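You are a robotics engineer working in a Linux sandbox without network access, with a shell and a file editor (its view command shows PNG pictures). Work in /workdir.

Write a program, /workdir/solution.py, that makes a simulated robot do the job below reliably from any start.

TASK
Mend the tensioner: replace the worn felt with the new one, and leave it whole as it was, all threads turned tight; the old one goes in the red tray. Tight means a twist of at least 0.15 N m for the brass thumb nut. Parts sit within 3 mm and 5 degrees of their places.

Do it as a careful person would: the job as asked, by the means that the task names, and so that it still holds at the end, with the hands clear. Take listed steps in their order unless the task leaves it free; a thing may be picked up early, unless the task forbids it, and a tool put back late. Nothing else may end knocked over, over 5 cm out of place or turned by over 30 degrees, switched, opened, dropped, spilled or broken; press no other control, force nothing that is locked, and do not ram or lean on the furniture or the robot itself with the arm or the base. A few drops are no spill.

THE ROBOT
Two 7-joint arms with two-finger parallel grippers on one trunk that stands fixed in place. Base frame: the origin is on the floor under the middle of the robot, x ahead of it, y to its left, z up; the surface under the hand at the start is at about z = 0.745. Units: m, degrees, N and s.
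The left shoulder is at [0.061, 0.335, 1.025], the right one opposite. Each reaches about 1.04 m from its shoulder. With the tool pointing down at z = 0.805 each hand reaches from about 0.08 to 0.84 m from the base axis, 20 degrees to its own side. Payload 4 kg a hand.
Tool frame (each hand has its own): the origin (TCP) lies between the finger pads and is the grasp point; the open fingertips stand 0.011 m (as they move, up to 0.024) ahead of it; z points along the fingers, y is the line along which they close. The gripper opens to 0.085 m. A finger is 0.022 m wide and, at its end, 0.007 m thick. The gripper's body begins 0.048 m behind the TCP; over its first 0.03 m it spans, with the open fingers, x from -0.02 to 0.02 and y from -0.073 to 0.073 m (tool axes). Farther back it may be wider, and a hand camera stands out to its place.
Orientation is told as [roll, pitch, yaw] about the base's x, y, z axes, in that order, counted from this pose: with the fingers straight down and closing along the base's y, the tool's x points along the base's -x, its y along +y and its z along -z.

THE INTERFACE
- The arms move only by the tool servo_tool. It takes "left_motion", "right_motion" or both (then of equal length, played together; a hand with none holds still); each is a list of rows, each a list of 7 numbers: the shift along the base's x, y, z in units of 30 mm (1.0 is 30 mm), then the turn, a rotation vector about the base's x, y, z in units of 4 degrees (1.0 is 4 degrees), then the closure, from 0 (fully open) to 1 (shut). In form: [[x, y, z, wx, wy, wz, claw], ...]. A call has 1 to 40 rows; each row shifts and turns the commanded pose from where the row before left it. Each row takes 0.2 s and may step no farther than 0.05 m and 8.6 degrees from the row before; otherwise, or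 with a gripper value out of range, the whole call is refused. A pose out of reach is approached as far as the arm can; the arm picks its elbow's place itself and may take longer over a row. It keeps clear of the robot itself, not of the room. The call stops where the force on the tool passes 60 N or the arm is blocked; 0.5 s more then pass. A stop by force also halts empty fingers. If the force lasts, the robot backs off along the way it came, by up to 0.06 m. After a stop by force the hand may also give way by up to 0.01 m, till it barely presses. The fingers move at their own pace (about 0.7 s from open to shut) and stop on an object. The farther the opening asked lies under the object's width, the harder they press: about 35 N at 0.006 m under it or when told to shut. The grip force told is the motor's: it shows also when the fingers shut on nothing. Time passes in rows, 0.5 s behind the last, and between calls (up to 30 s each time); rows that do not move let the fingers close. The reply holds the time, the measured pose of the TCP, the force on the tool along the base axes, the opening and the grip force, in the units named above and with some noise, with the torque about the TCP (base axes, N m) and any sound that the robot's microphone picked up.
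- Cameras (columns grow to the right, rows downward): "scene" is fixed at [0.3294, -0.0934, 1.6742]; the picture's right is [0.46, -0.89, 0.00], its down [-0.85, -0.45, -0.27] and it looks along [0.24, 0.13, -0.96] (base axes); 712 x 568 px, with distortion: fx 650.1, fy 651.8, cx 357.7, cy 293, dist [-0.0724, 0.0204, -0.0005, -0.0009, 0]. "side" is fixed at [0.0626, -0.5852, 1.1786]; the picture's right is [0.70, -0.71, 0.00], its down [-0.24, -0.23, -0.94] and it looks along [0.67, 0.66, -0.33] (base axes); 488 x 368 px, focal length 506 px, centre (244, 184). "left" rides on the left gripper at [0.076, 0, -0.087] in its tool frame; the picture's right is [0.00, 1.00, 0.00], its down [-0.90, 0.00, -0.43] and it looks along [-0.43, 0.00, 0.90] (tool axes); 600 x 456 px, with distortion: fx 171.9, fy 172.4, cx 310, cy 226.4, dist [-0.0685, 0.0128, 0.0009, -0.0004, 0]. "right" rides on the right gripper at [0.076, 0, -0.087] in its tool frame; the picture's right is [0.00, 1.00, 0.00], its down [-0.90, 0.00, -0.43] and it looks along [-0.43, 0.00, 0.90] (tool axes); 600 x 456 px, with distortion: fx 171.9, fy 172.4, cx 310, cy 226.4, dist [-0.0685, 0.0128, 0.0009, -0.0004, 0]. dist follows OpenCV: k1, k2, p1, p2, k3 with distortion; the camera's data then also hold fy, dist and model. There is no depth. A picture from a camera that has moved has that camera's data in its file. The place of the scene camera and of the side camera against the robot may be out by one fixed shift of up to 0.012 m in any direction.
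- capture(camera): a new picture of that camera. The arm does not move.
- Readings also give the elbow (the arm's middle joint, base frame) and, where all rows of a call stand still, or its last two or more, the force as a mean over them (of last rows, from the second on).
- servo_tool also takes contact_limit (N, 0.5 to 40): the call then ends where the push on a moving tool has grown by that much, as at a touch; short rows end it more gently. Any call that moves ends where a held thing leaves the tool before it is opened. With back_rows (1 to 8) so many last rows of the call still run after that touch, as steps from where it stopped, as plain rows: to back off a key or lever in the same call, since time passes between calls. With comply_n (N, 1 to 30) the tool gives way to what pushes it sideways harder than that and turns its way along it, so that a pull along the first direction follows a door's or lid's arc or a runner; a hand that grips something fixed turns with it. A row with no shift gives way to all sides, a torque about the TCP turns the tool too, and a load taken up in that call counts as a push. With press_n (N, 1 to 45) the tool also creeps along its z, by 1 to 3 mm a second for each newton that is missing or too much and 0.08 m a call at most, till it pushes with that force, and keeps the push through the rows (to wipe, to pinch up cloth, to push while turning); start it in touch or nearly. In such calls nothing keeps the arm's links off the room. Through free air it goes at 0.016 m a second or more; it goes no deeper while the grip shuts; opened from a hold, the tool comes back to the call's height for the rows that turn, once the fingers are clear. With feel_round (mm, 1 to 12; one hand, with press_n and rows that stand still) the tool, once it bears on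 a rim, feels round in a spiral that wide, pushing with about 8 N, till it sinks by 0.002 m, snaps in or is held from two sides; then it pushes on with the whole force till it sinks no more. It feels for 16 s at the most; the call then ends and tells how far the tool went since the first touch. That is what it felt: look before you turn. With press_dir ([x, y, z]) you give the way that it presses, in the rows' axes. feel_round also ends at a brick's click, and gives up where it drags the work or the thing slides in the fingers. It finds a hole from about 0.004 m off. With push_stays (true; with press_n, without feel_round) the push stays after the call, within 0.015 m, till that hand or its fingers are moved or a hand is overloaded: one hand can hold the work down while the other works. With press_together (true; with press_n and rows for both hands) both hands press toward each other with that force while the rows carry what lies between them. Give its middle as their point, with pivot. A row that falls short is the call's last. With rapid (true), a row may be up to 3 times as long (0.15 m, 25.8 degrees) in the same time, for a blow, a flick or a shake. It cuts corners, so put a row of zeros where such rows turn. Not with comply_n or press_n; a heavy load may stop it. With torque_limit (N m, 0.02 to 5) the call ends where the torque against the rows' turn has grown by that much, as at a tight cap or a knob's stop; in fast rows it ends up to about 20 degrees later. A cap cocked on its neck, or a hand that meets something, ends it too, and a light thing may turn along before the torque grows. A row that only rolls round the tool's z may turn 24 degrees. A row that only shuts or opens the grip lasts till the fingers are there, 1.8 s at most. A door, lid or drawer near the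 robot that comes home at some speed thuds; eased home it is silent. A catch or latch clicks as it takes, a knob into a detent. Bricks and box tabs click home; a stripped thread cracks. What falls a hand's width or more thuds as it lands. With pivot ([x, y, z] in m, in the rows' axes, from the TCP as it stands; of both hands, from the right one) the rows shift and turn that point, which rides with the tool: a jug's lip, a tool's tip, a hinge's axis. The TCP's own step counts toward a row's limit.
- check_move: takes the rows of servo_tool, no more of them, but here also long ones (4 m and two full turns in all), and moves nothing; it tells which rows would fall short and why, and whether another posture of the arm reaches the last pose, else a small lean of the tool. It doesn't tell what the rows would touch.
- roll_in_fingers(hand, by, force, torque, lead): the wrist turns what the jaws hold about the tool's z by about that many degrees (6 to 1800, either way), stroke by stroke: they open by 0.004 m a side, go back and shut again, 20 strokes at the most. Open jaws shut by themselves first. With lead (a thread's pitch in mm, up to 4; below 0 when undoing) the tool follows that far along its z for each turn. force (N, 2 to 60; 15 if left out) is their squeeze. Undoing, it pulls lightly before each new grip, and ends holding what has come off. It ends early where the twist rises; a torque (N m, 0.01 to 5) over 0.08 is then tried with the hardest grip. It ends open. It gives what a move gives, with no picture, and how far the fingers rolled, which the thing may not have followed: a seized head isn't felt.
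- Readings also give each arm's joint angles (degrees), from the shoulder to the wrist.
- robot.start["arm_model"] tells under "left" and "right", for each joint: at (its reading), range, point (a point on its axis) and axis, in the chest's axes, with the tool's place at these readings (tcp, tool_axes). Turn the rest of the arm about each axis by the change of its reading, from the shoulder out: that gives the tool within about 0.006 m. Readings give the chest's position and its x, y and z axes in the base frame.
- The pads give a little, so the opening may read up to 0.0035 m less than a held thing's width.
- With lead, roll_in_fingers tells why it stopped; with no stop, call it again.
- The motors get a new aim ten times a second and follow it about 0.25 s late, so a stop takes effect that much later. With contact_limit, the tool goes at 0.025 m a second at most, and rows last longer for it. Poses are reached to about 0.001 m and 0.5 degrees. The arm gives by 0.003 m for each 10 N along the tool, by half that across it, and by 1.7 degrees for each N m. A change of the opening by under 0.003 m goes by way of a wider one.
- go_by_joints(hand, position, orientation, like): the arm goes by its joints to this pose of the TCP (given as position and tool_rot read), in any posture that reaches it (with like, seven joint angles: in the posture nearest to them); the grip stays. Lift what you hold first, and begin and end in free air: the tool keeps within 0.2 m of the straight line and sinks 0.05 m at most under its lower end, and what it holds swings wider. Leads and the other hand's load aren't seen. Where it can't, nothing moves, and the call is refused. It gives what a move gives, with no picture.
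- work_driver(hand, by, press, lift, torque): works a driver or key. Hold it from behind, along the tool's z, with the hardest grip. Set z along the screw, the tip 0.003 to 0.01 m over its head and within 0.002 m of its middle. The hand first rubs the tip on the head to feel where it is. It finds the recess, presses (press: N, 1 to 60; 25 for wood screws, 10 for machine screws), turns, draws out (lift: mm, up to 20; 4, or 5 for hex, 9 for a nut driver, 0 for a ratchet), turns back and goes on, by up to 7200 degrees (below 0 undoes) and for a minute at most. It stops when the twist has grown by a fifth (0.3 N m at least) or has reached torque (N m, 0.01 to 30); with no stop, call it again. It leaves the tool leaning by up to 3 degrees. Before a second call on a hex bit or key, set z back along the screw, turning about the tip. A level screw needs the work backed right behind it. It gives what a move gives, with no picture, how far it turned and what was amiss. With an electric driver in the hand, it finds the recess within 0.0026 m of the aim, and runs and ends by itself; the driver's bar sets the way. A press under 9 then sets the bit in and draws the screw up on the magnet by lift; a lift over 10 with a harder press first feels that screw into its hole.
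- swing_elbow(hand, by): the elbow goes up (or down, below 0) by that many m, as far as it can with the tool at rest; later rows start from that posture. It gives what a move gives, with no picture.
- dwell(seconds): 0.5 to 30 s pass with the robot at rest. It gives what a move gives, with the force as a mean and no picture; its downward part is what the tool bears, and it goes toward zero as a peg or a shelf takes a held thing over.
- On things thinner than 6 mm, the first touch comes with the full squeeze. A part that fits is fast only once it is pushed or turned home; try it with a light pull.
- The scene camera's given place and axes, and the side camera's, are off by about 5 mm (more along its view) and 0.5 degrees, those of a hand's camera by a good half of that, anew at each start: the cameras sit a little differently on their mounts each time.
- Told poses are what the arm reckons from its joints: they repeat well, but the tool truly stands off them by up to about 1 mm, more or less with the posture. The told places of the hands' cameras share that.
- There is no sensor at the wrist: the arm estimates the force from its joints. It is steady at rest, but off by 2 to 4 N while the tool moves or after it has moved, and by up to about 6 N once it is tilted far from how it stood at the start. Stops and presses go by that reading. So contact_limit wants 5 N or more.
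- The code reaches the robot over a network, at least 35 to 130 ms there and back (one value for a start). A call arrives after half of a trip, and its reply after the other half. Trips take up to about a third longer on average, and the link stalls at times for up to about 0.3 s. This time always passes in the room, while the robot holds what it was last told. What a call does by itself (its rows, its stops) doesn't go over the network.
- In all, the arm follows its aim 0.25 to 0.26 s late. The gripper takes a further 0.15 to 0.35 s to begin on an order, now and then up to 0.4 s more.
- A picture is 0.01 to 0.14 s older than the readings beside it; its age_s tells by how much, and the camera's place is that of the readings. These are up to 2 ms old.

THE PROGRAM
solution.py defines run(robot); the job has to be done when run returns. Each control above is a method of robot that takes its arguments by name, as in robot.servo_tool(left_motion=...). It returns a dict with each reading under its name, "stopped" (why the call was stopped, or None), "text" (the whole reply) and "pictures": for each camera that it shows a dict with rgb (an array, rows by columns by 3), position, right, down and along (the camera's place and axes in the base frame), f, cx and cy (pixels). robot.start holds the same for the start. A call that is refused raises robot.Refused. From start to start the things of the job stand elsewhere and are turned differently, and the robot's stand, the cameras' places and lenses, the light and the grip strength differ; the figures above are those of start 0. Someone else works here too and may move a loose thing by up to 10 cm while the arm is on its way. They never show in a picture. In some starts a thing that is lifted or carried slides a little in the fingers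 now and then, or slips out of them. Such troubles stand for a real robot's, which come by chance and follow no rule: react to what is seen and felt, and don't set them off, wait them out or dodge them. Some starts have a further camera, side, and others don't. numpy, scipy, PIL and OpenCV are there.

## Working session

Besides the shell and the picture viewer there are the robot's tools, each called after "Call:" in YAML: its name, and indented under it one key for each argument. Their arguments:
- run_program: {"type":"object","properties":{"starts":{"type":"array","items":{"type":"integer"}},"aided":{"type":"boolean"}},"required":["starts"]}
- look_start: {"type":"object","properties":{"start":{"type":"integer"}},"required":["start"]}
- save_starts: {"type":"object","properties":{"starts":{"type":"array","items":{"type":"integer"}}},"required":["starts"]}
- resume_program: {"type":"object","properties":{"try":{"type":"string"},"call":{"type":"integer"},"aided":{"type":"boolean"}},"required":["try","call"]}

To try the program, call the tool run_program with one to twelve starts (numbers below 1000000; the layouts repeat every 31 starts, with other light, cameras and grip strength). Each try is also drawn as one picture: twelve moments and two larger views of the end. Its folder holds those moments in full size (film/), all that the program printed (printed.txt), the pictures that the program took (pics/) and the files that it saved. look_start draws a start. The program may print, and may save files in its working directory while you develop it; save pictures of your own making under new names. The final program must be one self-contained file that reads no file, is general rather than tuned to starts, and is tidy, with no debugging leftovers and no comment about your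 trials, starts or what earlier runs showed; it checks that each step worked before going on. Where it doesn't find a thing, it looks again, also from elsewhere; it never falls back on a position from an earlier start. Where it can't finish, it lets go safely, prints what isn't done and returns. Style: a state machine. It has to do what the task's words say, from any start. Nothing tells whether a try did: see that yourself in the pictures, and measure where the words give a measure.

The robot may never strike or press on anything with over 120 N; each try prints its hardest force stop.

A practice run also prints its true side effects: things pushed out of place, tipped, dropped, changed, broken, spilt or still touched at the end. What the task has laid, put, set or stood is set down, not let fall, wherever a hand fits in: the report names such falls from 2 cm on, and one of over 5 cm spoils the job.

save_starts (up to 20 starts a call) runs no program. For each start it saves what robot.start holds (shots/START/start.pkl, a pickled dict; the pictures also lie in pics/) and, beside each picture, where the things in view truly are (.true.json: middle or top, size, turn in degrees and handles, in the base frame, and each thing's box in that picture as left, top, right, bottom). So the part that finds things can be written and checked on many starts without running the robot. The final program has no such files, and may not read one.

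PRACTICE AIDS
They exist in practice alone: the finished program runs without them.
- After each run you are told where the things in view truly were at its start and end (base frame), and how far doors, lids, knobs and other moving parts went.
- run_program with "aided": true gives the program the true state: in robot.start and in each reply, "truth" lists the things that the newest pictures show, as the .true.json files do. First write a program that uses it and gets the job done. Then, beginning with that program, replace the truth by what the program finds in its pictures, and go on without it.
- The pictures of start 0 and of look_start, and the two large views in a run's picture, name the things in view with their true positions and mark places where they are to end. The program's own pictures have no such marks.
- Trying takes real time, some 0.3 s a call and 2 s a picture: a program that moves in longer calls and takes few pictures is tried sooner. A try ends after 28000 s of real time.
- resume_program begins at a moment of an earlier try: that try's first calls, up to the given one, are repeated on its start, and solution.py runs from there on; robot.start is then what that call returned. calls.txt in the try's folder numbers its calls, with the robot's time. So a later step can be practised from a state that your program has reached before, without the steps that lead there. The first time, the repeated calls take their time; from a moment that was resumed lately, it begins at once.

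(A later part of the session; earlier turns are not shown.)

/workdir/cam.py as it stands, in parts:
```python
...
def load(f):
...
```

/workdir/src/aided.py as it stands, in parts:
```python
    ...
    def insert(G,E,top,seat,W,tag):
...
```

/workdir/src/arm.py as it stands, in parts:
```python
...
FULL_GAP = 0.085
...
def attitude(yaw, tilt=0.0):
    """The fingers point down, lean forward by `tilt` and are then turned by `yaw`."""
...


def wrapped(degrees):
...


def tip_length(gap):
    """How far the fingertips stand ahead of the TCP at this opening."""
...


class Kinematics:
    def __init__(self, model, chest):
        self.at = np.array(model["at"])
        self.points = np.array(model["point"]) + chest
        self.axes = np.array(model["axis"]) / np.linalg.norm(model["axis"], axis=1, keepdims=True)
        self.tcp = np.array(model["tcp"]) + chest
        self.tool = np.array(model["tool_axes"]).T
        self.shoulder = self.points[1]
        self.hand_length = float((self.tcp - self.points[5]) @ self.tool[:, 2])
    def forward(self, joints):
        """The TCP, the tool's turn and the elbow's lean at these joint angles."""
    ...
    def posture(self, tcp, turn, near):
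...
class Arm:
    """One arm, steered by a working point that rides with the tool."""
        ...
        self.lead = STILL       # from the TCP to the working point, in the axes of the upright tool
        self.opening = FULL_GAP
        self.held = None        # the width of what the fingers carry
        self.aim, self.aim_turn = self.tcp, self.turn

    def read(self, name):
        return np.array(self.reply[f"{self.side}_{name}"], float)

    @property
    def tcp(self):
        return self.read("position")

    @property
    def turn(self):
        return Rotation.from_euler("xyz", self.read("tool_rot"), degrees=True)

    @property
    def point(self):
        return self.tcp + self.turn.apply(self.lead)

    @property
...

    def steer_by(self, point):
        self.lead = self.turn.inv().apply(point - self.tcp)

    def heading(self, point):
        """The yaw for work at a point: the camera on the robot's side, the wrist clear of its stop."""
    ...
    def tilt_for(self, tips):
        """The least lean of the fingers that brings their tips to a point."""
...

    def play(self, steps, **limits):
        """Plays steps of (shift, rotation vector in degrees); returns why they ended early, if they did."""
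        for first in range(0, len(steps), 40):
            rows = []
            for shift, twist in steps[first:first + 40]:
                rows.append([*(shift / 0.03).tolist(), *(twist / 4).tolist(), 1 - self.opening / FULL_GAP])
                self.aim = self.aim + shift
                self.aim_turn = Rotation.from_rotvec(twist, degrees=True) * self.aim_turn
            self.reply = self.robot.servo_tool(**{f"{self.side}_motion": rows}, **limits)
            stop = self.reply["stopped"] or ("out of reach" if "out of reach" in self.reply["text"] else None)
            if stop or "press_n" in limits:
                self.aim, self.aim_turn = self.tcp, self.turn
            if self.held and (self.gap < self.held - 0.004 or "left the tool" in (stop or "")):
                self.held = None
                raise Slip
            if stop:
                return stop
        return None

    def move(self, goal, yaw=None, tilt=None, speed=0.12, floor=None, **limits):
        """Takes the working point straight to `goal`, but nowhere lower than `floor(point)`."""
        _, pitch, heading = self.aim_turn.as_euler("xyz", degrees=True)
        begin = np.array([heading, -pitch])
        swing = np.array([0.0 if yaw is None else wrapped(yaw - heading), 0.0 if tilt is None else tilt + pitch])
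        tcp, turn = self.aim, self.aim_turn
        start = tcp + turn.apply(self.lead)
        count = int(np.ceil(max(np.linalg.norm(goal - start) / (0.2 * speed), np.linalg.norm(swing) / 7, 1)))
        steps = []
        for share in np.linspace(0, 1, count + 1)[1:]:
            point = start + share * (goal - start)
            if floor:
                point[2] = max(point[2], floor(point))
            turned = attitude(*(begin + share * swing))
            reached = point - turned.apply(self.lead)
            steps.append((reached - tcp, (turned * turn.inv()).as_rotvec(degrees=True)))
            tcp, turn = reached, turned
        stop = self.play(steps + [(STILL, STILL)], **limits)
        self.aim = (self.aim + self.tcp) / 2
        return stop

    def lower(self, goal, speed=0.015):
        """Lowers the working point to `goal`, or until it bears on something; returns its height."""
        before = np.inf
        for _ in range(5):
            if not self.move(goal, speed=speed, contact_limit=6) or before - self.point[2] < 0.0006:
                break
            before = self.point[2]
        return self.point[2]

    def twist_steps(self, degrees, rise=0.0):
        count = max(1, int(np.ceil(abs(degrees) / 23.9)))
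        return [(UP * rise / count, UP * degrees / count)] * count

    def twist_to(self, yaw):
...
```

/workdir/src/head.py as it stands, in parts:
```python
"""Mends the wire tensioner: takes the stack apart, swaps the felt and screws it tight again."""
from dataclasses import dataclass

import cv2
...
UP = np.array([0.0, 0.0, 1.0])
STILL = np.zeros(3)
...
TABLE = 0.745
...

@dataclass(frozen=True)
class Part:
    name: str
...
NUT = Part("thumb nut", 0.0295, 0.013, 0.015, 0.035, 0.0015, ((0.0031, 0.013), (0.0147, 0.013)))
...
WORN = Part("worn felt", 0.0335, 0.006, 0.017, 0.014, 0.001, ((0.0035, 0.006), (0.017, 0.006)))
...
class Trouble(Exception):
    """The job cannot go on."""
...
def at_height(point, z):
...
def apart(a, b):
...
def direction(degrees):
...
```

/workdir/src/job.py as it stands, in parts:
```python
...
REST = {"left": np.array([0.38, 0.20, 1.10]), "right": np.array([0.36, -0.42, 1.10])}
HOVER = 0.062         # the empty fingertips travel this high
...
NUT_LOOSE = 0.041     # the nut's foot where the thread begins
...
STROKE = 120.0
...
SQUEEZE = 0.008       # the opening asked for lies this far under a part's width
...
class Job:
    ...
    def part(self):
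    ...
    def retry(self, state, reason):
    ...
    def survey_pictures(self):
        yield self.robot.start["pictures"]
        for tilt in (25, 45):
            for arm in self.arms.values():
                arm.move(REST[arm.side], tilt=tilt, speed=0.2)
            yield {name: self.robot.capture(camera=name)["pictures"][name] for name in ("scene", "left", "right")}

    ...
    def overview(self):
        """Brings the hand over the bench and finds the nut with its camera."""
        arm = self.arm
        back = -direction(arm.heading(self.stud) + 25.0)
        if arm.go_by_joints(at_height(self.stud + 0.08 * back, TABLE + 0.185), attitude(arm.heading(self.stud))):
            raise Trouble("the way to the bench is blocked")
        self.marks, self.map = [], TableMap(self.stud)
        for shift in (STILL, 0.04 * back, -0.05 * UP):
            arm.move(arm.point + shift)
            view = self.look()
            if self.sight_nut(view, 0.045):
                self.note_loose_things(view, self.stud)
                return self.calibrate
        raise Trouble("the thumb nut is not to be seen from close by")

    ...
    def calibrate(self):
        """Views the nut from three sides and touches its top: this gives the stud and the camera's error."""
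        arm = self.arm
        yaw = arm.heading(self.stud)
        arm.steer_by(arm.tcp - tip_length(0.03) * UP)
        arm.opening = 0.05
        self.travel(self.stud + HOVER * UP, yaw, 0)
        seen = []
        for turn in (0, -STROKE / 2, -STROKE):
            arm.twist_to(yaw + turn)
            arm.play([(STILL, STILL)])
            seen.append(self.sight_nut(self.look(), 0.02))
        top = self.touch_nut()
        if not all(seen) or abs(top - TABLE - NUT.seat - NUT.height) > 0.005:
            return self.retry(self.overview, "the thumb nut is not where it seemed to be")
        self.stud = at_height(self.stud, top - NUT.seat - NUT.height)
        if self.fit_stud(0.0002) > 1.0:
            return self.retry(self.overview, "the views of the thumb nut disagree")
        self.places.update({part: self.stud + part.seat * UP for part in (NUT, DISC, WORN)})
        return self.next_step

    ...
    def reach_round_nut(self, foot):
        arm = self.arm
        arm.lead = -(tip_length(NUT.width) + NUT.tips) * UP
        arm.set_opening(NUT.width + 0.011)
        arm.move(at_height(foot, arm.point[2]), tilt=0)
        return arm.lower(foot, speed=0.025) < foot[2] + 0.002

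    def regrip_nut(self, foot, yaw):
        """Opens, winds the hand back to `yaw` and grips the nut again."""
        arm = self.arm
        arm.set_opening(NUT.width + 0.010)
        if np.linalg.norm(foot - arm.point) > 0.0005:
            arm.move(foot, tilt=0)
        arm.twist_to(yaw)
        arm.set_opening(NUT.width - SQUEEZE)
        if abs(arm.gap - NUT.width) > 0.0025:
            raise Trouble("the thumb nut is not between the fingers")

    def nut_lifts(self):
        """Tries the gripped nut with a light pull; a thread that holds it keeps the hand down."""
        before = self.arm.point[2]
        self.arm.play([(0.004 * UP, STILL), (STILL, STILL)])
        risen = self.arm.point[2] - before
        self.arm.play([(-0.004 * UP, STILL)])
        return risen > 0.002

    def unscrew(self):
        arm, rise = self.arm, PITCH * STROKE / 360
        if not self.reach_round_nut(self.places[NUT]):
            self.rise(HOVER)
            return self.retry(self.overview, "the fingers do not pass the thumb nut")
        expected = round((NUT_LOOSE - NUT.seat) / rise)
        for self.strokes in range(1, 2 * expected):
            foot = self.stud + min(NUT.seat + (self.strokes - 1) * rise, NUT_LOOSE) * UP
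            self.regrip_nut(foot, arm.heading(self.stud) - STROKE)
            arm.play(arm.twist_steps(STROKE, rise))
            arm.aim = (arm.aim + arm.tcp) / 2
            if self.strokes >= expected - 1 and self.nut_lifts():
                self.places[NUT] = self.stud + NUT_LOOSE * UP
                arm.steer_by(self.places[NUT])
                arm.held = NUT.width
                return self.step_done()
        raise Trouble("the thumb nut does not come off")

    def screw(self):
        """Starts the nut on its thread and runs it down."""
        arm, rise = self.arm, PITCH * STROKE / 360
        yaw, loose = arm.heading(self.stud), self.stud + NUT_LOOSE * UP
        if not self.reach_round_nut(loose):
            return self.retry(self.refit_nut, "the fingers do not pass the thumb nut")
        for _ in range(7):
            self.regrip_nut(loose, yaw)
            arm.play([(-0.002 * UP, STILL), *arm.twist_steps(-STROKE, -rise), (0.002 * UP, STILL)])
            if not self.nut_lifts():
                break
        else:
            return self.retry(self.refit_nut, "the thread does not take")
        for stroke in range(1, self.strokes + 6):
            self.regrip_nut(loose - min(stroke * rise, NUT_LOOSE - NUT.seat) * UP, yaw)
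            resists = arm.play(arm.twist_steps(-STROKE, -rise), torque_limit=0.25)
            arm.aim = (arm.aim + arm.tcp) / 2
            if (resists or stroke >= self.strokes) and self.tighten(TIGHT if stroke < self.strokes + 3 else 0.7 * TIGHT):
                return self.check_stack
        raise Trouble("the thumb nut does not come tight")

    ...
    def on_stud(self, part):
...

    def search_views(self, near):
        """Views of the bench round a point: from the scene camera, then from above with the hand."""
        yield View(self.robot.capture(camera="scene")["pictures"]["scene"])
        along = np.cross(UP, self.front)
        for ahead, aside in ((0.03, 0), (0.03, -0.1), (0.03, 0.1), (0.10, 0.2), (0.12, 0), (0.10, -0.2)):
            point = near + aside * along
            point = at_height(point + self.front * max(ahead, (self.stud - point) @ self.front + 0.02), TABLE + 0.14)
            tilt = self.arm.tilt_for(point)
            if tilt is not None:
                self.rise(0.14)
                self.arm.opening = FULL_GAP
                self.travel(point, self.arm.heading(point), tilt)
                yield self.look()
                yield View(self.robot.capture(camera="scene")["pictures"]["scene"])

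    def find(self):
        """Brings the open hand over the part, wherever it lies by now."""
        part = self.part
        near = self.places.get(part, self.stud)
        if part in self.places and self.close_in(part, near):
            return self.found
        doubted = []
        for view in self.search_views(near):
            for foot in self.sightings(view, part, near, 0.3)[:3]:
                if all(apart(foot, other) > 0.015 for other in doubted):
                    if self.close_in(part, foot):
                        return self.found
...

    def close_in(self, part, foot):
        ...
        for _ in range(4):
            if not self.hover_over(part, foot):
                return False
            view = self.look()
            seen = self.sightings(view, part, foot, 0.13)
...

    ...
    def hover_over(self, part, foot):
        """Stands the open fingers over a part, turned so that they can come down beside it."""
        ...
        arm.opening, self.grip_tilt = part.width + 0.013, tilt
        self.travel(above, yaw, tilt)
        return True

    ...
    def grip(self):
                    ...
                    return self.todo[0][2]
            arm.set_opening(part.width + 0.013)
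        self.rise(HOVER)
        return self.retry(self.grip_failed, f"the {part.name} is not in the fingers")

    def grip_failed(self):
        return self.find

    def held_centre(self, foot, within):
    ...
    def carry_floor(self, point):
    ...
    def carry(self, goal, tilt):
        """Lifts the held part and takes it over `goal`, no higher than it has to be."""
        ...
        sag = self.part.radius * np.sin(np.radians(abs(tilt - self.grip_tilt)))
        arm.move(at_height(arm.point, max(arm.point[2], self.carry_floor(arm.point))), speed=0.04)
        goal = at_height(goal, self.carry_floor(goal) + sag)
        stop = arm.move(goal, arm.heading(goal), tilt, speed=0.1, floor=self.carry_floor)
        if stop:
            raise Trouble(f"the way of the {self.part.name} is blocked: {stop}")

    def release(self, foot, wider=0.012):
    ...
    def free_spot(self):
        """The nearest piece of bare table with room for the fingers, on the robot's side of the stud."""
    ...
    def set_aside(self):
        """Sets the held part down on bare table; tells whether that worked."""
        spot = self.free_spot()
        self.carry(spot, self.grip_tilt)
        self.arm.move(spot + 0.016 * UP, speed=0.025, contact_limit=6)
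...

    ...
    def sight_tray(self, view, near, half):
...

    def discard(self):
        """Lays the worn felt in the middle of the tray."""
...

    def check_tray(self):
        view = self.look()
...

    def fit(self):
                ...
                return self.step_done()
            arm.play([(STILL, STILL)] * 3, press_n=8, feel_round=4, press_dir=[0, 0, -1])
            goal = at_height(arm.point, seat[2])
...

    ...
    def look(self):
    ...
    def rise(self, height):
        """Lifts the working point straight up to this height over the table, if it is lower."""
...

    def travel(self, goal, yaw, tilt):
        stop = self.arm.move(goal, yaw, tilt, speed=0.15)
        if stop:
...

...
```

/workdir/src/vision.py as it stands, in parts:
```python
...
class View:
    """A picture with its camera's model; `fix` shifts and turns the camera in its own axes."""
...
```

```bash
        """Sets down whatever is held, opens the fingers and moves the hand clear."""
        if self.map is None:
            return
        try:
            if self.arm.held:
                self.arm.lower(at_height(self.arm.point, self.stud[2] - 0.004))
        except (Slip, self.robot.Refused):
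            pass
        self.arm.held = None
        self.arm.set_opening(min(FULL_GAP, self.arm.gap + 0.012))
        self.withdraw()


def run(robot):
    Job(robot).run()
EOF
cat > src/debug.py <<'EOF'


# ======== debug harness (not part of the final program)
import pickle as _pk, traceback as _tb
_NAMES={'brass thumb nut':'nut','sprung pressure disc':'disc','worn felt':'worn','new felt':'new','red tray':'tray','felt holder':'hold'}
class _Spy:
    def __init__(s,robot):
        s.r=robot; s.start=robot.start; s.Refused=robot.Refused; s.f=open('log.txt','w'); s.n=0; s.job=None; s.caps=[]; s.last={}
    def w(s,*a):
        s.f.write(' '.join(str(x) for x in a)+'\n'); s.f.flush()
    def truth(s,r):
        out=[]
        for t in r.get('truth') or []:
            n=_NAMES.get(t['name'])
            if n:
                v=(tuple(t['centre']),t['tilt'],t['yaw'] if n=='nut' else 0)
                if s.last.get(n)!=v: out.append('%s %s t%s%s'%(n,t['centre'],t['tilt'],' y%d'%t['yaw'] if n=='nut' else ''))
                s.last[n]=v
        return out
    def __getattr__(s,name):
        def f(**k):
            r=getattr(s.r,name)(**k); s.n+=1
            if name=='capture':
                s.w(s.n,'CAP',k['camera'],*s.truth(r))
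                j=s.job
                s.caps.append(dict(n=s.n,cam=k['camera'],truth=r.get('truth'),fix=j.fix.copy(),tcp=j.arm and j.arm.tcp,rot=j.arm and j.arm.read('tool_rot'),stud=j.stud,front=j.front,state=s.state,part=j.todo[0][1].name if j.todo else None,held=j.arm and j.arm.held,point=j.arm and j.arm.point))
                _pk.dump(s.caps,open('caps.pkl','wb'))
                return r
            h=k.get('hand') or [x for x in k if x.endswith('_motion')][0][:-7]
            rows=len(k.get(h+'_motion',[])); kw={a:b for a,b in k.items() if not a.endswith('_motion') and a not in('hand','position','orientation','like')}
            extra=[l[:150] for l in r['text'].split('\n') if not l.startswith(('left','right','clock','chest','stops so'))]
            s.w(s.n,r['clock'],name[:5],rows,kw or '','p',r[h+'_position'],'r',r[h+'_tool_rot'],'F',r[h+'_force'],'g',r[h+'_finger_gap'],r[h+'_grip_force'],'el',round(r[h+'_elbow'][1],2),'q7',r[h+'_joint angles'][6],extra or '',*s.truth(r))
            return r
        return f
def run(robot):
    spy=_Spy(robot); spy.state=''; spy.w('START',*spy.truth(robot.start))
    def wrap(name):
        g=getattr(Job,name)
        def h(self,*a,**k):
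            spy.state=name; spy.w('==',name,self.todo[0][1].name if self.todo else '')
            return g(self,*a,**k)
        setattr(Job,name,h)
    def tell(name):
        g=getattr(Job,name)
        def h(self,*a,**k):
            r=g(self,*a,**k)
            spy.w('  ->',name,np.round(r,4).tolist() if r is not None else None,'point',self.arm.point.round(4).tolist(),*(['fix',(self.fix*[1e3,1e3,1e3,57.3,57.3,57.3]).round(2).tolist(),'stud',self.stud.round(4).tolist()] if name=='fit_stud' else []))
            return r
        setattr(Job,name,h)
    for n in 'survey overview calibrate unscrew screw check_stack find grip slipped park regrasp seek_tray discard check_tray fit withdraw let_go refit_nut'.split(): wrap(n)
    for n in 'fit_stud touch_nut held_centre free_spot sightings nut_lifts'.split(): tell(n)
    pr=print
    def quiet(*a):
        spy.w('PRINT',*a)
        if not str(a[0]).startswith('done'): pr(*a)
    globals()['print']=quiet
    job=Job(spy); spy.job=job
    try: job.run()
    except Exception:
        spy.w(_tb.format_exc()); raise
    pr('left',len(job.todo),'setbacks',job.setbacks)
EOF
cat > build.sh <<'EOF'
#!/bin/bash
cd /workdir
cat src/head.py src/vision.py src/arm.py src/job.py > solution.py
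[ "$1" = debug ] && cat src/debug.py >> solution.py
python3 -m py_compile solution.py && wc -l solution.py
EOF
chmod +x build.sh; ./build.sh debug; python3 -m pyflakes solution.py 2>&1 | head
```

```text
1114 solution.py
python3.13: No module named pyflakes
```

```bash
cd /workdir; cat > sub.py <<'EOF'
def sub(path,*pairs):
    s=open(path).read()
    for a,b in pairs:
        assert s.count(a)==1,(s.count(a),a)
        s=s.replace(a,b)
    open(path,'w').write(s)
def between(path,a,b,new):
    s=open(path).read(); assert s.count(a)==1,(s.count(a),a); i=s.index(a); j=s.index(b,i+len(a))
    open(path,'w').write(s[:i]+new+s[j:])
EOF
python3 - <<'EOF'
from sub import *
between('src/arm.py','    def play(self','    def lower(','''    def play(self, steps, **limits):
        """Plays a list of steps; returns why they ended early, if they did."""
        for first in range(0, len(steps), 40):
            rows = []
            for step in steps[first:first + 40]:
                self.opening = self.opening if step.opening is None else step.opening
                self.aim = self.aim + step.shift
                self.aim_turn = Rotation.from_rotvec(step.twist, degrees=True) * self.aim_turn
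                rows.append([*(step.shift / 0.03).tolist(), *(step.twist / 4).tolist(), 1 - self.opening / FULL_GAP])
            self.reply = self.robot.servo_tool(**{f"{self.side}_motion": rows}, **limits)
            stop = self.reply["stopped"] or ("out of reach" if "out of reach" in self.reply["text"] else None)
            if stop or "press_n" in limits:
                self.aim, self.aim_turn = self.tcp, self.turn
            if self.held and (self.gap < self.held - 0.004 or "left the tool" in (stop or "")):
                raise Slip
            if stop:
                return stop
        return None

    def true_aim(self):
        """Draws the reckoned aim toward the measured place, so that no drift builds up."""
        self.aim = (self.aim + self.tcp) / 2

    def steps_to(self, goal, turn=None, speed=0.12, floor=None):
        """The steps that take the working point straight to `goal`, but nowhere lower than `floor(point)`."""
        start, tcp = self.aim + self.aim_turn.apply(self.lead), self.aim
        twist = STILL if turn is None else (turn * self.aim_turn.inv()).as_rotvec(degrees=True)
        count = int(np.ceil(max(np.linalg.norm(goal - start) / (0.2 * speed), np.linalg.norm(twist) / 7, 1)))
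        steps = []
        for share in np.linspace(0, 1, count + 1)[1:]:
            point = start + share * (goal - start)
            if floor:
                point[2] = max(point[2], floor(point))
            reached = point - (Rotation.from_rotvec(share * twist, degrees=True) * self.aim_turn).apply(self.lead)
            steps.append(Step(reached - tcp, twist / count))
            tcp = reached
        return steps

    def move(self, goal, turn=None, speed=0.12, floor=None, **limits):
        stop = self.play(self.steps_to(goal, turn, speed, floor) + [Step()], **limits)
        self.true_aim()
        return stop

''')
s=open('src/arm.py').read()
s=s[:s.index('    def twist_steps')]+'''    def steps_round_to(self, yaw):
        return spin(wrapped(yaw - self.yaw))

    def set_opening(self, opening):
        self.play([Step(opening=opening)])


'''
s=s.replace('''    def steer_by(''','''    @property
    def yaw(self):
        return self.aim_turn.as_euler("xyz", degrees=True)[2]

    def steer_by(''').replace('''class Kinematics:''','''class Step(NamedTuple):
    """One row of a motion: a shift, a rotation vector in degrees, and a new opening if any."""
    shift: np.ndarray = STILL
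    twist: np.ndarray = STILL
    opening: float = None


def spin(degrees, rise=0.0):
    """The steps that turn the upright tool about its axis."""
    count = max(1, int(np.ceil(abs(degrees) / 24)))
    return [Step(UP * rise / count, UP * degrees / count)] * count


class Kinematics:''')
open('src/arm.py','w').write(s)
sub('src/head.py',("from dataclasses import dataclass\n","from typing import NamedTuple\n"),("@dataclass(frozen=True)\nclass Part:","class Part(NamedTuple):"))
sub('src/job.py',
("arm.move(REST[arm.side], tilt=tilt, speed=0.2)","arm.move(REST[arm.side], attitude(0, tilt), speed=0.2)"),
("        arm.steer_by(arm.tcp - tip_length(0.03) * UP)\n        arm.opening = 0.05\n        self.travel(self.stud + HOVER * UP, yaw, 0)","        arm.lead, arm.opening = -tip_length(0.03) * UP, 0.05\n        self.travel(self.stud + HOVER * UP, attitude(yaw))"),
("            arm.twist_to(yaw + turn)\n            arm.play([(STILL, STILL)])\n","            arm.play(arm.steps_round_to(yaw + turn) + [Step()] * 2)\n"),
("arm.move(at_height(foot, arm.point[2]), tilt=0)","arm.move(at_height(foot, arm.point[2]), attitude(arm.yaw))"),
("""        arm.set_opening(NUT.width + 0.010)
        if np.linalg.norm(foot - arm.point) > 0.0005:
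            arm.move(foot, tilt=0)
        arm.twist_to(yaw)
        arm.set_opening(NUT.width - SQUEEZE)
""","""        arm.play([Step(opening=NUT.width + 0.010), *arm.steps_to(foot, attitude(arm.yaw)), *arm.steps_round_to(yaw),
                  Step(opening=NUT.width - SQUEEZE)])
"""),
("self.arm.play([(0.004 * UP, STILL), (STILL, STILL)])","self.arm.play([Step(0.004 * UP), Step()])"),
("self.arm.play([(-0.004 * UP, STILL)])","self.arm.play([Step(-0.004 * UP)])"),
("""        for self.strokes in range(1, 2 * expected):
            foot = self.stud + min(NUT.seat + (self.strokes - 1) * rise, NUT_LOOSE) * UP
""","""        while self.strokes < 2 * expected:
            foot = self.stud + min(NUT.seat + self.strokes * rise, NUT_LOOSE) * UP
"""),
("""            arm.play(arm.twist_steps(STROKE, rise))
            arm.aim = (arm.aim + arm.tcp) / 2
""","""            arm.play(spin(STROKE, rise))
            arm.true_aim()
            self.strokes += 1
"""),
("arm.play([(-0.002 * UP, STILL), *arm.twist_steps(-STROKE, -rise), (0.002 * UP, STILL)])","arm.play([Step(-0.002 * UP), *spin(-STROKE, -rise), Step(0.002 * UP)])"),
("""arm.play(arm.twist_steps(-STROKE, -rise), torque_limit=0.25)
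            arm.aim = (arm.aim + arm.tcp) / 2""","""arm.play(spin(-STROKE, -rise), torque_limit=0.25)
            arm.true_aim()"""),
("""        arm.set_opening(NUT.width + 0.010)
        arm.twist_to(arm.heading(self.stud) - 20)
""","""        arm.play([Step(opening=NUT.width + 0.010), *arm.steps_round_to(arm.heading(self.stud) - 20)])
"""),
("        self.travel(above, yaw, tilt)","        self.travel(above, attitude(yaw, tilt))"),
("            self.hover_over(part, foot)\n            self.look()\n","            self.hover_over(part, foot)\n"),
("""        return self.retry(self.grip_failed, f"the {part.name} is not in the fingers")

    def grip_failed(self):
        return self.find
""","""        return self.retry(self.find, f"the {part.name} is not in the fingers")
"""),
("""        arm.set_opening(part.width + 0.013)
        self.rise(HOVER)
        return self.retry(self.next_step, f"the {part.name} slipped out")""","""        if part is NUT and self.on_stud(NUT) and self.todo[0][2] == self.park:
            self.todo.insert(0, ("undo the thumb nut", NUT, self.unscrew))
        arm.held = None
        arm.set_opening(part.width + 0.013)
        self.rise(HOVER)
        return self.retry(self.next_step, f"the {part.name} slipped out")"""),
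("""        arm.move(at_height(arm.point, max(arm.point[2], self.carry_floor(arm.point))), speed=0.04)
        goal = at_height(goal, self.carry_floor(goal) + sag)
        stop = arm.move(goal, arm.heading(goal), tilt, speed=0.1, floor=self.carry_floor)
        if stop:
            raise Trouble(f"the way of the {self.part.name} is blocked: {stop}")
""","""        lifted = at_height(arm.point, self.carry_floor(arm.point))
        if arm.point[2] < lifted[2] - 0.002:
            arm.move(lifted, speed=0.04)
            if arm.point[2] < lifted[2] - 0.004:
                raise Slip
        self.travel(at_height(goal, self.carry_floor(goal) + sag), attitude(arm.heading(goal), tilt), 0.1, self.carry_floor)
"""),
("        spot = self.free_spot()\n","        self.look()\n        spot = self.free_spot()\n"),
("arm.play([(STILL, STILL)] * 3, press_n","arm.play([Step()] * 3, press_n"),
("""    def travel(self, goal, yaw, tilt):
        stop = self.arm.move(goal, yaw, tilt, speed=0.15)""","""    def travel(self, goal, turn, speed=0.15, floor=None):
        stop = self.arm.move(goal, turn, speed, floor)"""),
)
between('src/job.py','    def search_views(','    def find(','''    def scene(self):
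        return View(self.robot.capture(camera="scene")["pictures"]["scene"])

    def lookout(self, point):
        """Raises the open hand over a point, but not behind the stud; tells whether it reaches there."""
        point = at_height(point + self.front * max(0.03, (self.stud - point) @ self.front + 0.02), TABLE + 0.14)
        tilt = self.arm.tilt_for(point)
        if tilt is not None:
            self.rise(HOVER)
            self.arm.opening = FULL_GAP
            self.travel(point, attitude(self.arm.heading(point), tilt))
        return tilt is not None

    def search_views(self, near):
        """Views of the bench round a point: from the scene camera, then from several places with the hand."""
        yield self.scene()
        along = np.cross(UP, self.front)
        for ahead, aside in ((0, 0), (0, -0.1), (0, 0.1), (0.08, 0.2), (0.1, 0), (0.08, -0.2)):
            if self.lookout(near) and self.lookout(near + ahead * self.front + aside * along):
                views = self.look(), self.scene()
                self.lookout(near)
                yield from views

''')
between('src/job.py','    def discard(','    def check_tray(','''    def carry_to_tray(self):
        tilt = self.arm.tilt_for(at_height(self.tray, self.stud[2] + HOVER))
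        if tilt is None:
            raise Trouble("the red tray is out of reach")
        self.carry(self.tray, tilt)
        return tilt

    def discard(self):
        """Lays the worn felt in the middle of the tray."""
        aimed = self.tray
        self.carry_to_tray()
        if not (self.sight_tray(self.look(), aimed, 0.2) or self.sight_tray(self.scene(), aimed, 0.25)):
            return self.retry(self.regrasp, "the red tray has gone")
        if apart(aimed, self.tray) > 0.03:
            return self.retry(self.discard, "the red tray stands elsewhere")
        sag = WORN.radius * np.sin(np.radians(abs(self.carry_to_tray() - self.grip_tilt)))
        if self.arm.lower(self.tray - 0.004 * UP, speed=0.02) > self.tray[2] + sag + 0.009:
            return self.retry(self.discard, "the worn felt does not reach the tray's floor")
        self.release(self.tray, wider=0.008)
        return self.check_tray

''')
EOF
./build.sh debug; cat > v/t.py <<'EOF'
import sys,json,glob,pickle,time; sys.path.insert(0,'.')
exec(open('src/head.py').read()+open('src/vision.py').read()+open('src/arm.py').read())
class Rb: pass
for s in range(31):
    th={}
    for f in glob.glob(f'shots/{s}/pics/*.true.json'):
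        for t in json.load(open(f))['things']: th[t['name']]=t
    r=Rb(); r.start=pickle.load(open(f'shots/{s}/start.pkl','rb')); N=np.array(th['brass thumb nut']['centre'])
    a=Arm(r,'left' if N[1]>-0.1 else 'right'); q0=a.read('joint angles')
    back=-direction(a.heading(N)+25); g=at_height(N+0.08*back,0.93); q1=a.model.posture(g,attitude(a.heading(N)),q0)
    P=[];E=[]
    for t in np.linspace(0,1,21):
        q=q0+t*(q1-q0); P.append(a.model.forward(q)[0])
        m=a.model; turns=Rotation.from_rotvec(m.axes*np.radians(q-m.at)[:,None]).as_matrix(); turn,shift=np.eye(3),np.zeros(3)
        for k,(own,point) in enumerate(zip(turns,m.points)):
            if k==3: E.append(turn@point+shift)
            shift=turn@(point-own@point)+shift; turn=turn@own
    P=np.array(P);E=np.array(E); post=N+[-0.38,0.40,0]
    print(s,a.read('tool_rot'),q0.round(),q1.round(),'maxx-N %.2f minz %.2f post %.2f (start %.2f)'%(P[:,0].max()-N[0],P[:,2].min(),min(apart(e,post) for e in E),apart(E[0],post)))
EOF
python3 v/t.py | sed 's/  */ /g'
```

```text
1133 solution.py
0 [0. 0. 0.] [ 9. 21. -7. 84. 2. 76. 164.] [ 39. 48. 27. 59. -20. 78. -143.] maxx-N -0.07 minz 0.93 post 0.13 (start 0.13)
1 [0. 0. 0.] [-10. 16. -24. 86. 6. 79. 166.] [ 32. 51. 26. 50. -20. 82. -144.] maxx-N -0.07 minz 0.93 post 0.16 (start 0.20)
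2 [0. 0. 0.] [ 35. 32. 59. 79. -27. 84. -157.] [ 32. 51. 26. 51. -20. 82. -144.] maxx-N -0.07 minz 0.93 post 0.27 (start 0.27)
3 [ 0.1 -0.1 0. ] [ -7. 19. -26. 80. 8. 83. 161.] [ 32. 51. 26. 50. -20. 82. -144.] maxx-N -0.07 minz 0.93 post 0.16 (start 0.18)
4 [ 0.1 0. -0.2] [ 46. 20. 73. 84. -19. 90. -154.] [ 37. 35. 34. 85. -21. 66. -137.] maxx-N -0.08 minz 0.93 post 0.34 (start 0.34)
5 [ 0. -0.1 -0.1] [ 34. 28. 64. 86. -25. 81. -150.] [ 35. 42. 30. 70. -20. 73. -140.] maxx-N -0.08 minz 0.93 post 0.29 (start 0.29)
6 [0. 0. 0.] [ 36. 27. 66. 96. -25. 74. -145.] [ -7. 42. -27. 71. 19. 71. 142.] maxx-N -0.08 minz 0.92 post 0.38 (start 0.38)
7 [0. 0. 0.] [ 31. 28. 51. 81. -21. 82. -160.] [ 43. 39. 31. 77. -20. 70. -139.] maxx-N -0.06 minz 0.93 post 0.22 (start 0.22)
8 [0. 0.1 0. ] [ 8. 21. -10. 82. 4. 77. 162.] [ 39. 48. 27. 59. -20. 78. -143.] maxx-N -0.07 minz 0.93 post 0.12 (start 0.12)
9 [0. 0. 0.] [ 4. 6. -14. 90. 1. 85. 162.] [ 29. 48. 27. 56. -20. 79. -143.] maxx-N -0.08 minz 0.93 post 0.25 (start 0.30)
10 [0. 0. 0.1] [ 8. 27. -7. 79. 4. 74. 164.] [ 39. 48. 27. 59. -20. 78. -143.] maxx-N -0.07 minz 0.93 post 0.11 (start 0.11)
11 [0. 0. 0.] [ 43. 27. 69. 96. -26. 75. -150.] [ 32. 40. 31. 74. -20. 71. -140.] maxx-N -0.08 minz 0.93 post 0.37 (start 0.37)
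12 [0. 0. 0.] [ 1. 10. 26. 87. -5. 84. -155.] [ 32. 40. 31. 74. -20. 71. -139.] maxx-N -0.08 minz 0.93 post 0.26 (start 0.27)
13 [0. 0. 0.] [ 1. 9. -22. 91. 3. 81. 157.] [ 32. 51. 26. 50. -20. 82. -144.] maxx-N -0.07 minz 0.93 post 0.19 (start 0.25)
14 [0. 0.1 0. ] [ 50. 15. 62. 92. -13. 81. -167.] [ 32. 51. 26. 51. -20. 82. -144.] maxx-N -0.07 minz 0.93 post 0.29 (start 0.29)
15 [0. 0. 0.] [ 7. 19. -30. 82. 10. 82. 144.] [ 39. 48. 27. 59. -20. 78. -143.] maxx-N -0.07 minz 0.93 post 0.13 (start 0.13)
16 [0. 0. 0.] [-14. 18. -31. 86. 9. 79. 163.] [ 32. 51. 26. 50. -20. 82. -144.] maxx-N -0.07 minz 0.93 post 0.15 (start 0.19)
17 [-0.1 -0.1 0.1] [-54. 32. -90. 89. 32. 90. 144.] [ 27. 46. 28. 61. -20. 77. -142.] maxx-N -0.08 minz 0.92 post 0.12 (start 0.16)
18 [ 0.1 -0.1 0. ] [ 33. 32. 70. 86. -30. 83. -142.] [ 27. 46. 28. 61. -20. 77. -142.] maxx-N -0.08 minz 0.93 post 0.36 (start 0.36)
19 [0. 0. 0.] [-32. 28. -52. 87. 22. 76. 158.] [ 40. 37. 33. 82. -21. 68. -138.] maxx-N -0.07 minz 0.92 post 0.08 (start 0.08)
20 [0. 0. 0.] [ -9. 12. -16. 85. 3. 83. 172.] [ 35. 42. 30. 70. -20. 73. -140.] maxx-N -0.08 minz 0.93 post 0.20 (start 0.22)
21 [0. 0. 0.] [ 2. 9. -21. 87. 3. 85. 157.] [ 35. 42. 30. 70. -20. 73. -140.] maxx-N -0.08 minz 0.93 post 0.22 (start 0.24)
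22 [0. 0. 0.] [ 12. 23. 22. 85. -9. 74. -170.] [ 32. 40. 31. 74. -20. 71. -139.] maxx-N -0.08 minz 0.93 post 0.27 (start 0.27)
23 [0. 0. 0.] [ 13. 27. 33. 81. -15. 77. -159.] [ 35. 42. 30. 70. -20. 73. -140.] maxx-N -0.07 minz 0.93 post 0.22 (start 0.22)
24 [-0.1 -0.1 -0.2] [ 32. 24. 63. 77. -22. 92. -152.] [ 37. 35. 34. 85. -21. 66. -137.] maxx-N -0.07 minz 0.93 post 0.32 (start 0.32)
25 [0. 0. 0.] [ 15. 26. 34. 84. -15. 74. -159.] [ 32. 51. 26. 50. -20. 82. -144.] maxx-N -0.07 minz 0.93 post 0.20 (start 0.20)
26 [ 0. -0.1 0.1] [ 34. 27. 56. 86. -22. 78. -156.] [ 39. 47. 27. 59. -20. 78. -143.] maxx-N -0.07 minz 0.93 post 0.19 (start 0.19)
27 [0. 0. 0.1] [ -3. 22. -25. 81. 9. 80. 158.] [ 32. 51. 26. 50. -20. 82. -144.] maxx-N -0.07 minz 0.93 post 0.16 (start 0.17)
28 [-0.1 0. 0. ] [ 33. 22. 67. 82. -20. 89. -147.] [ -8. 42. -27. 71. 19. 71. 142.] maxx-N -0.08 minz 0.93 post 0.41 (start 0.41)
29 [ 0.1 0. -0.2] [-12. 25. -39. 84. 16. 76. 152.] [ 32. 51. 26. 51. -20. 82. -144.] maxx-N -0.07 minz 0.93 post 0.13 (start 0.14)
30 [ 0.1 -0.1 0. ] [-10. 8. -33. 89. 5. 84. 158.] [ 32. 51. 26. 50. -20. 82. -144.] maxx-N -0.07 minz 0.93 post 0.18 (start 0.25)
```

```bash
cd /workdir && wc -l src/*.py solution.py && cat src/head.py
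```

```text
    92 src/aided.py
   188 src/arm.py
    61 src/debug.py
    63 src/head.py
   580 src/job.py
   150 src/motion.py
    24 src/t_screw.py
    14 src/t_tight.py
    32 src/view.py
   241 src/vision.py
  1133 solution.py
  2578 total
"""Mends the wire tensioner: takes the stack apart, swaps the felt and screws it tight again."""
from typing import NamedTuple

import cv2
import numpy as np
from scipy.optimize import least_squares
from scipy.spatial.transform import Rotation

UP = np.array([0.0, 0.0, 1.0])
STILL = np.zeros(3)

# The bench and the parts, in metres; heights count from the table top.
TABLE = 0.745
STUD_TOP = 0.047
PLATE_TOP = 0.004
LABEL_OFFSET = 0.0275
HOLDER_SEAT = 0.018
TRAY_SIZE = (0.100, 0.080)
TRAY_RIM = 0.020
TRAY_FLOOR = 0.004


class Part(NamedTuple):
    name: str
    width: float      # where the fingers hold it
    height: float
    radius: float
    seat: float       # of its foot, when it sits on the stud
    tips: float       # how far over its foot the fingertips end
    rings: tuple      # its round edges, each as radius and height over its foot


NUT = Part("thumb nut", 0.0295, 0.013, 0.015, 0.035, 0.0015, ((0.0031, 0.013), (0.0147, 0.013)))
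DISC = Part("pressure disc", 0.020, 0.015, 0.018, 0.020, 0.0055, ((0.0028, 0.015), (0.0102, 0.015), (0.018, 0.003)))
WORN = Part("worn felt", 0.0335, 0.006, 0.017, 0.014, 0.001, ((0.0035, 0.006), (0.017, 0.006)))
NEW = Part("new felt", 0.0335, 0.006, 0.017, 0.014, 0.001, ((0.0035, 0.006), (0.017, 0.006)))


class Trouble(Exception):
    """The job cannot go on."""


class Slip(Exception):
    """The part has left the fingers."""


def at_height(point, z):
    return np.array([point[0], point[1], z])


def apart(a, b):
    return float(np.hypot(a[0] - b[0], a[1] - b[1]))


def direction(degrees):
    angle = np.radians(degrees)
    return np.stack([np.cos(angle), np.sin(angle), np.zeros_like(angle)], axis=-1)


def ramp(value, low, high):
    return np.clip((value - low) / (high - low), 0.0, 1.0)
```

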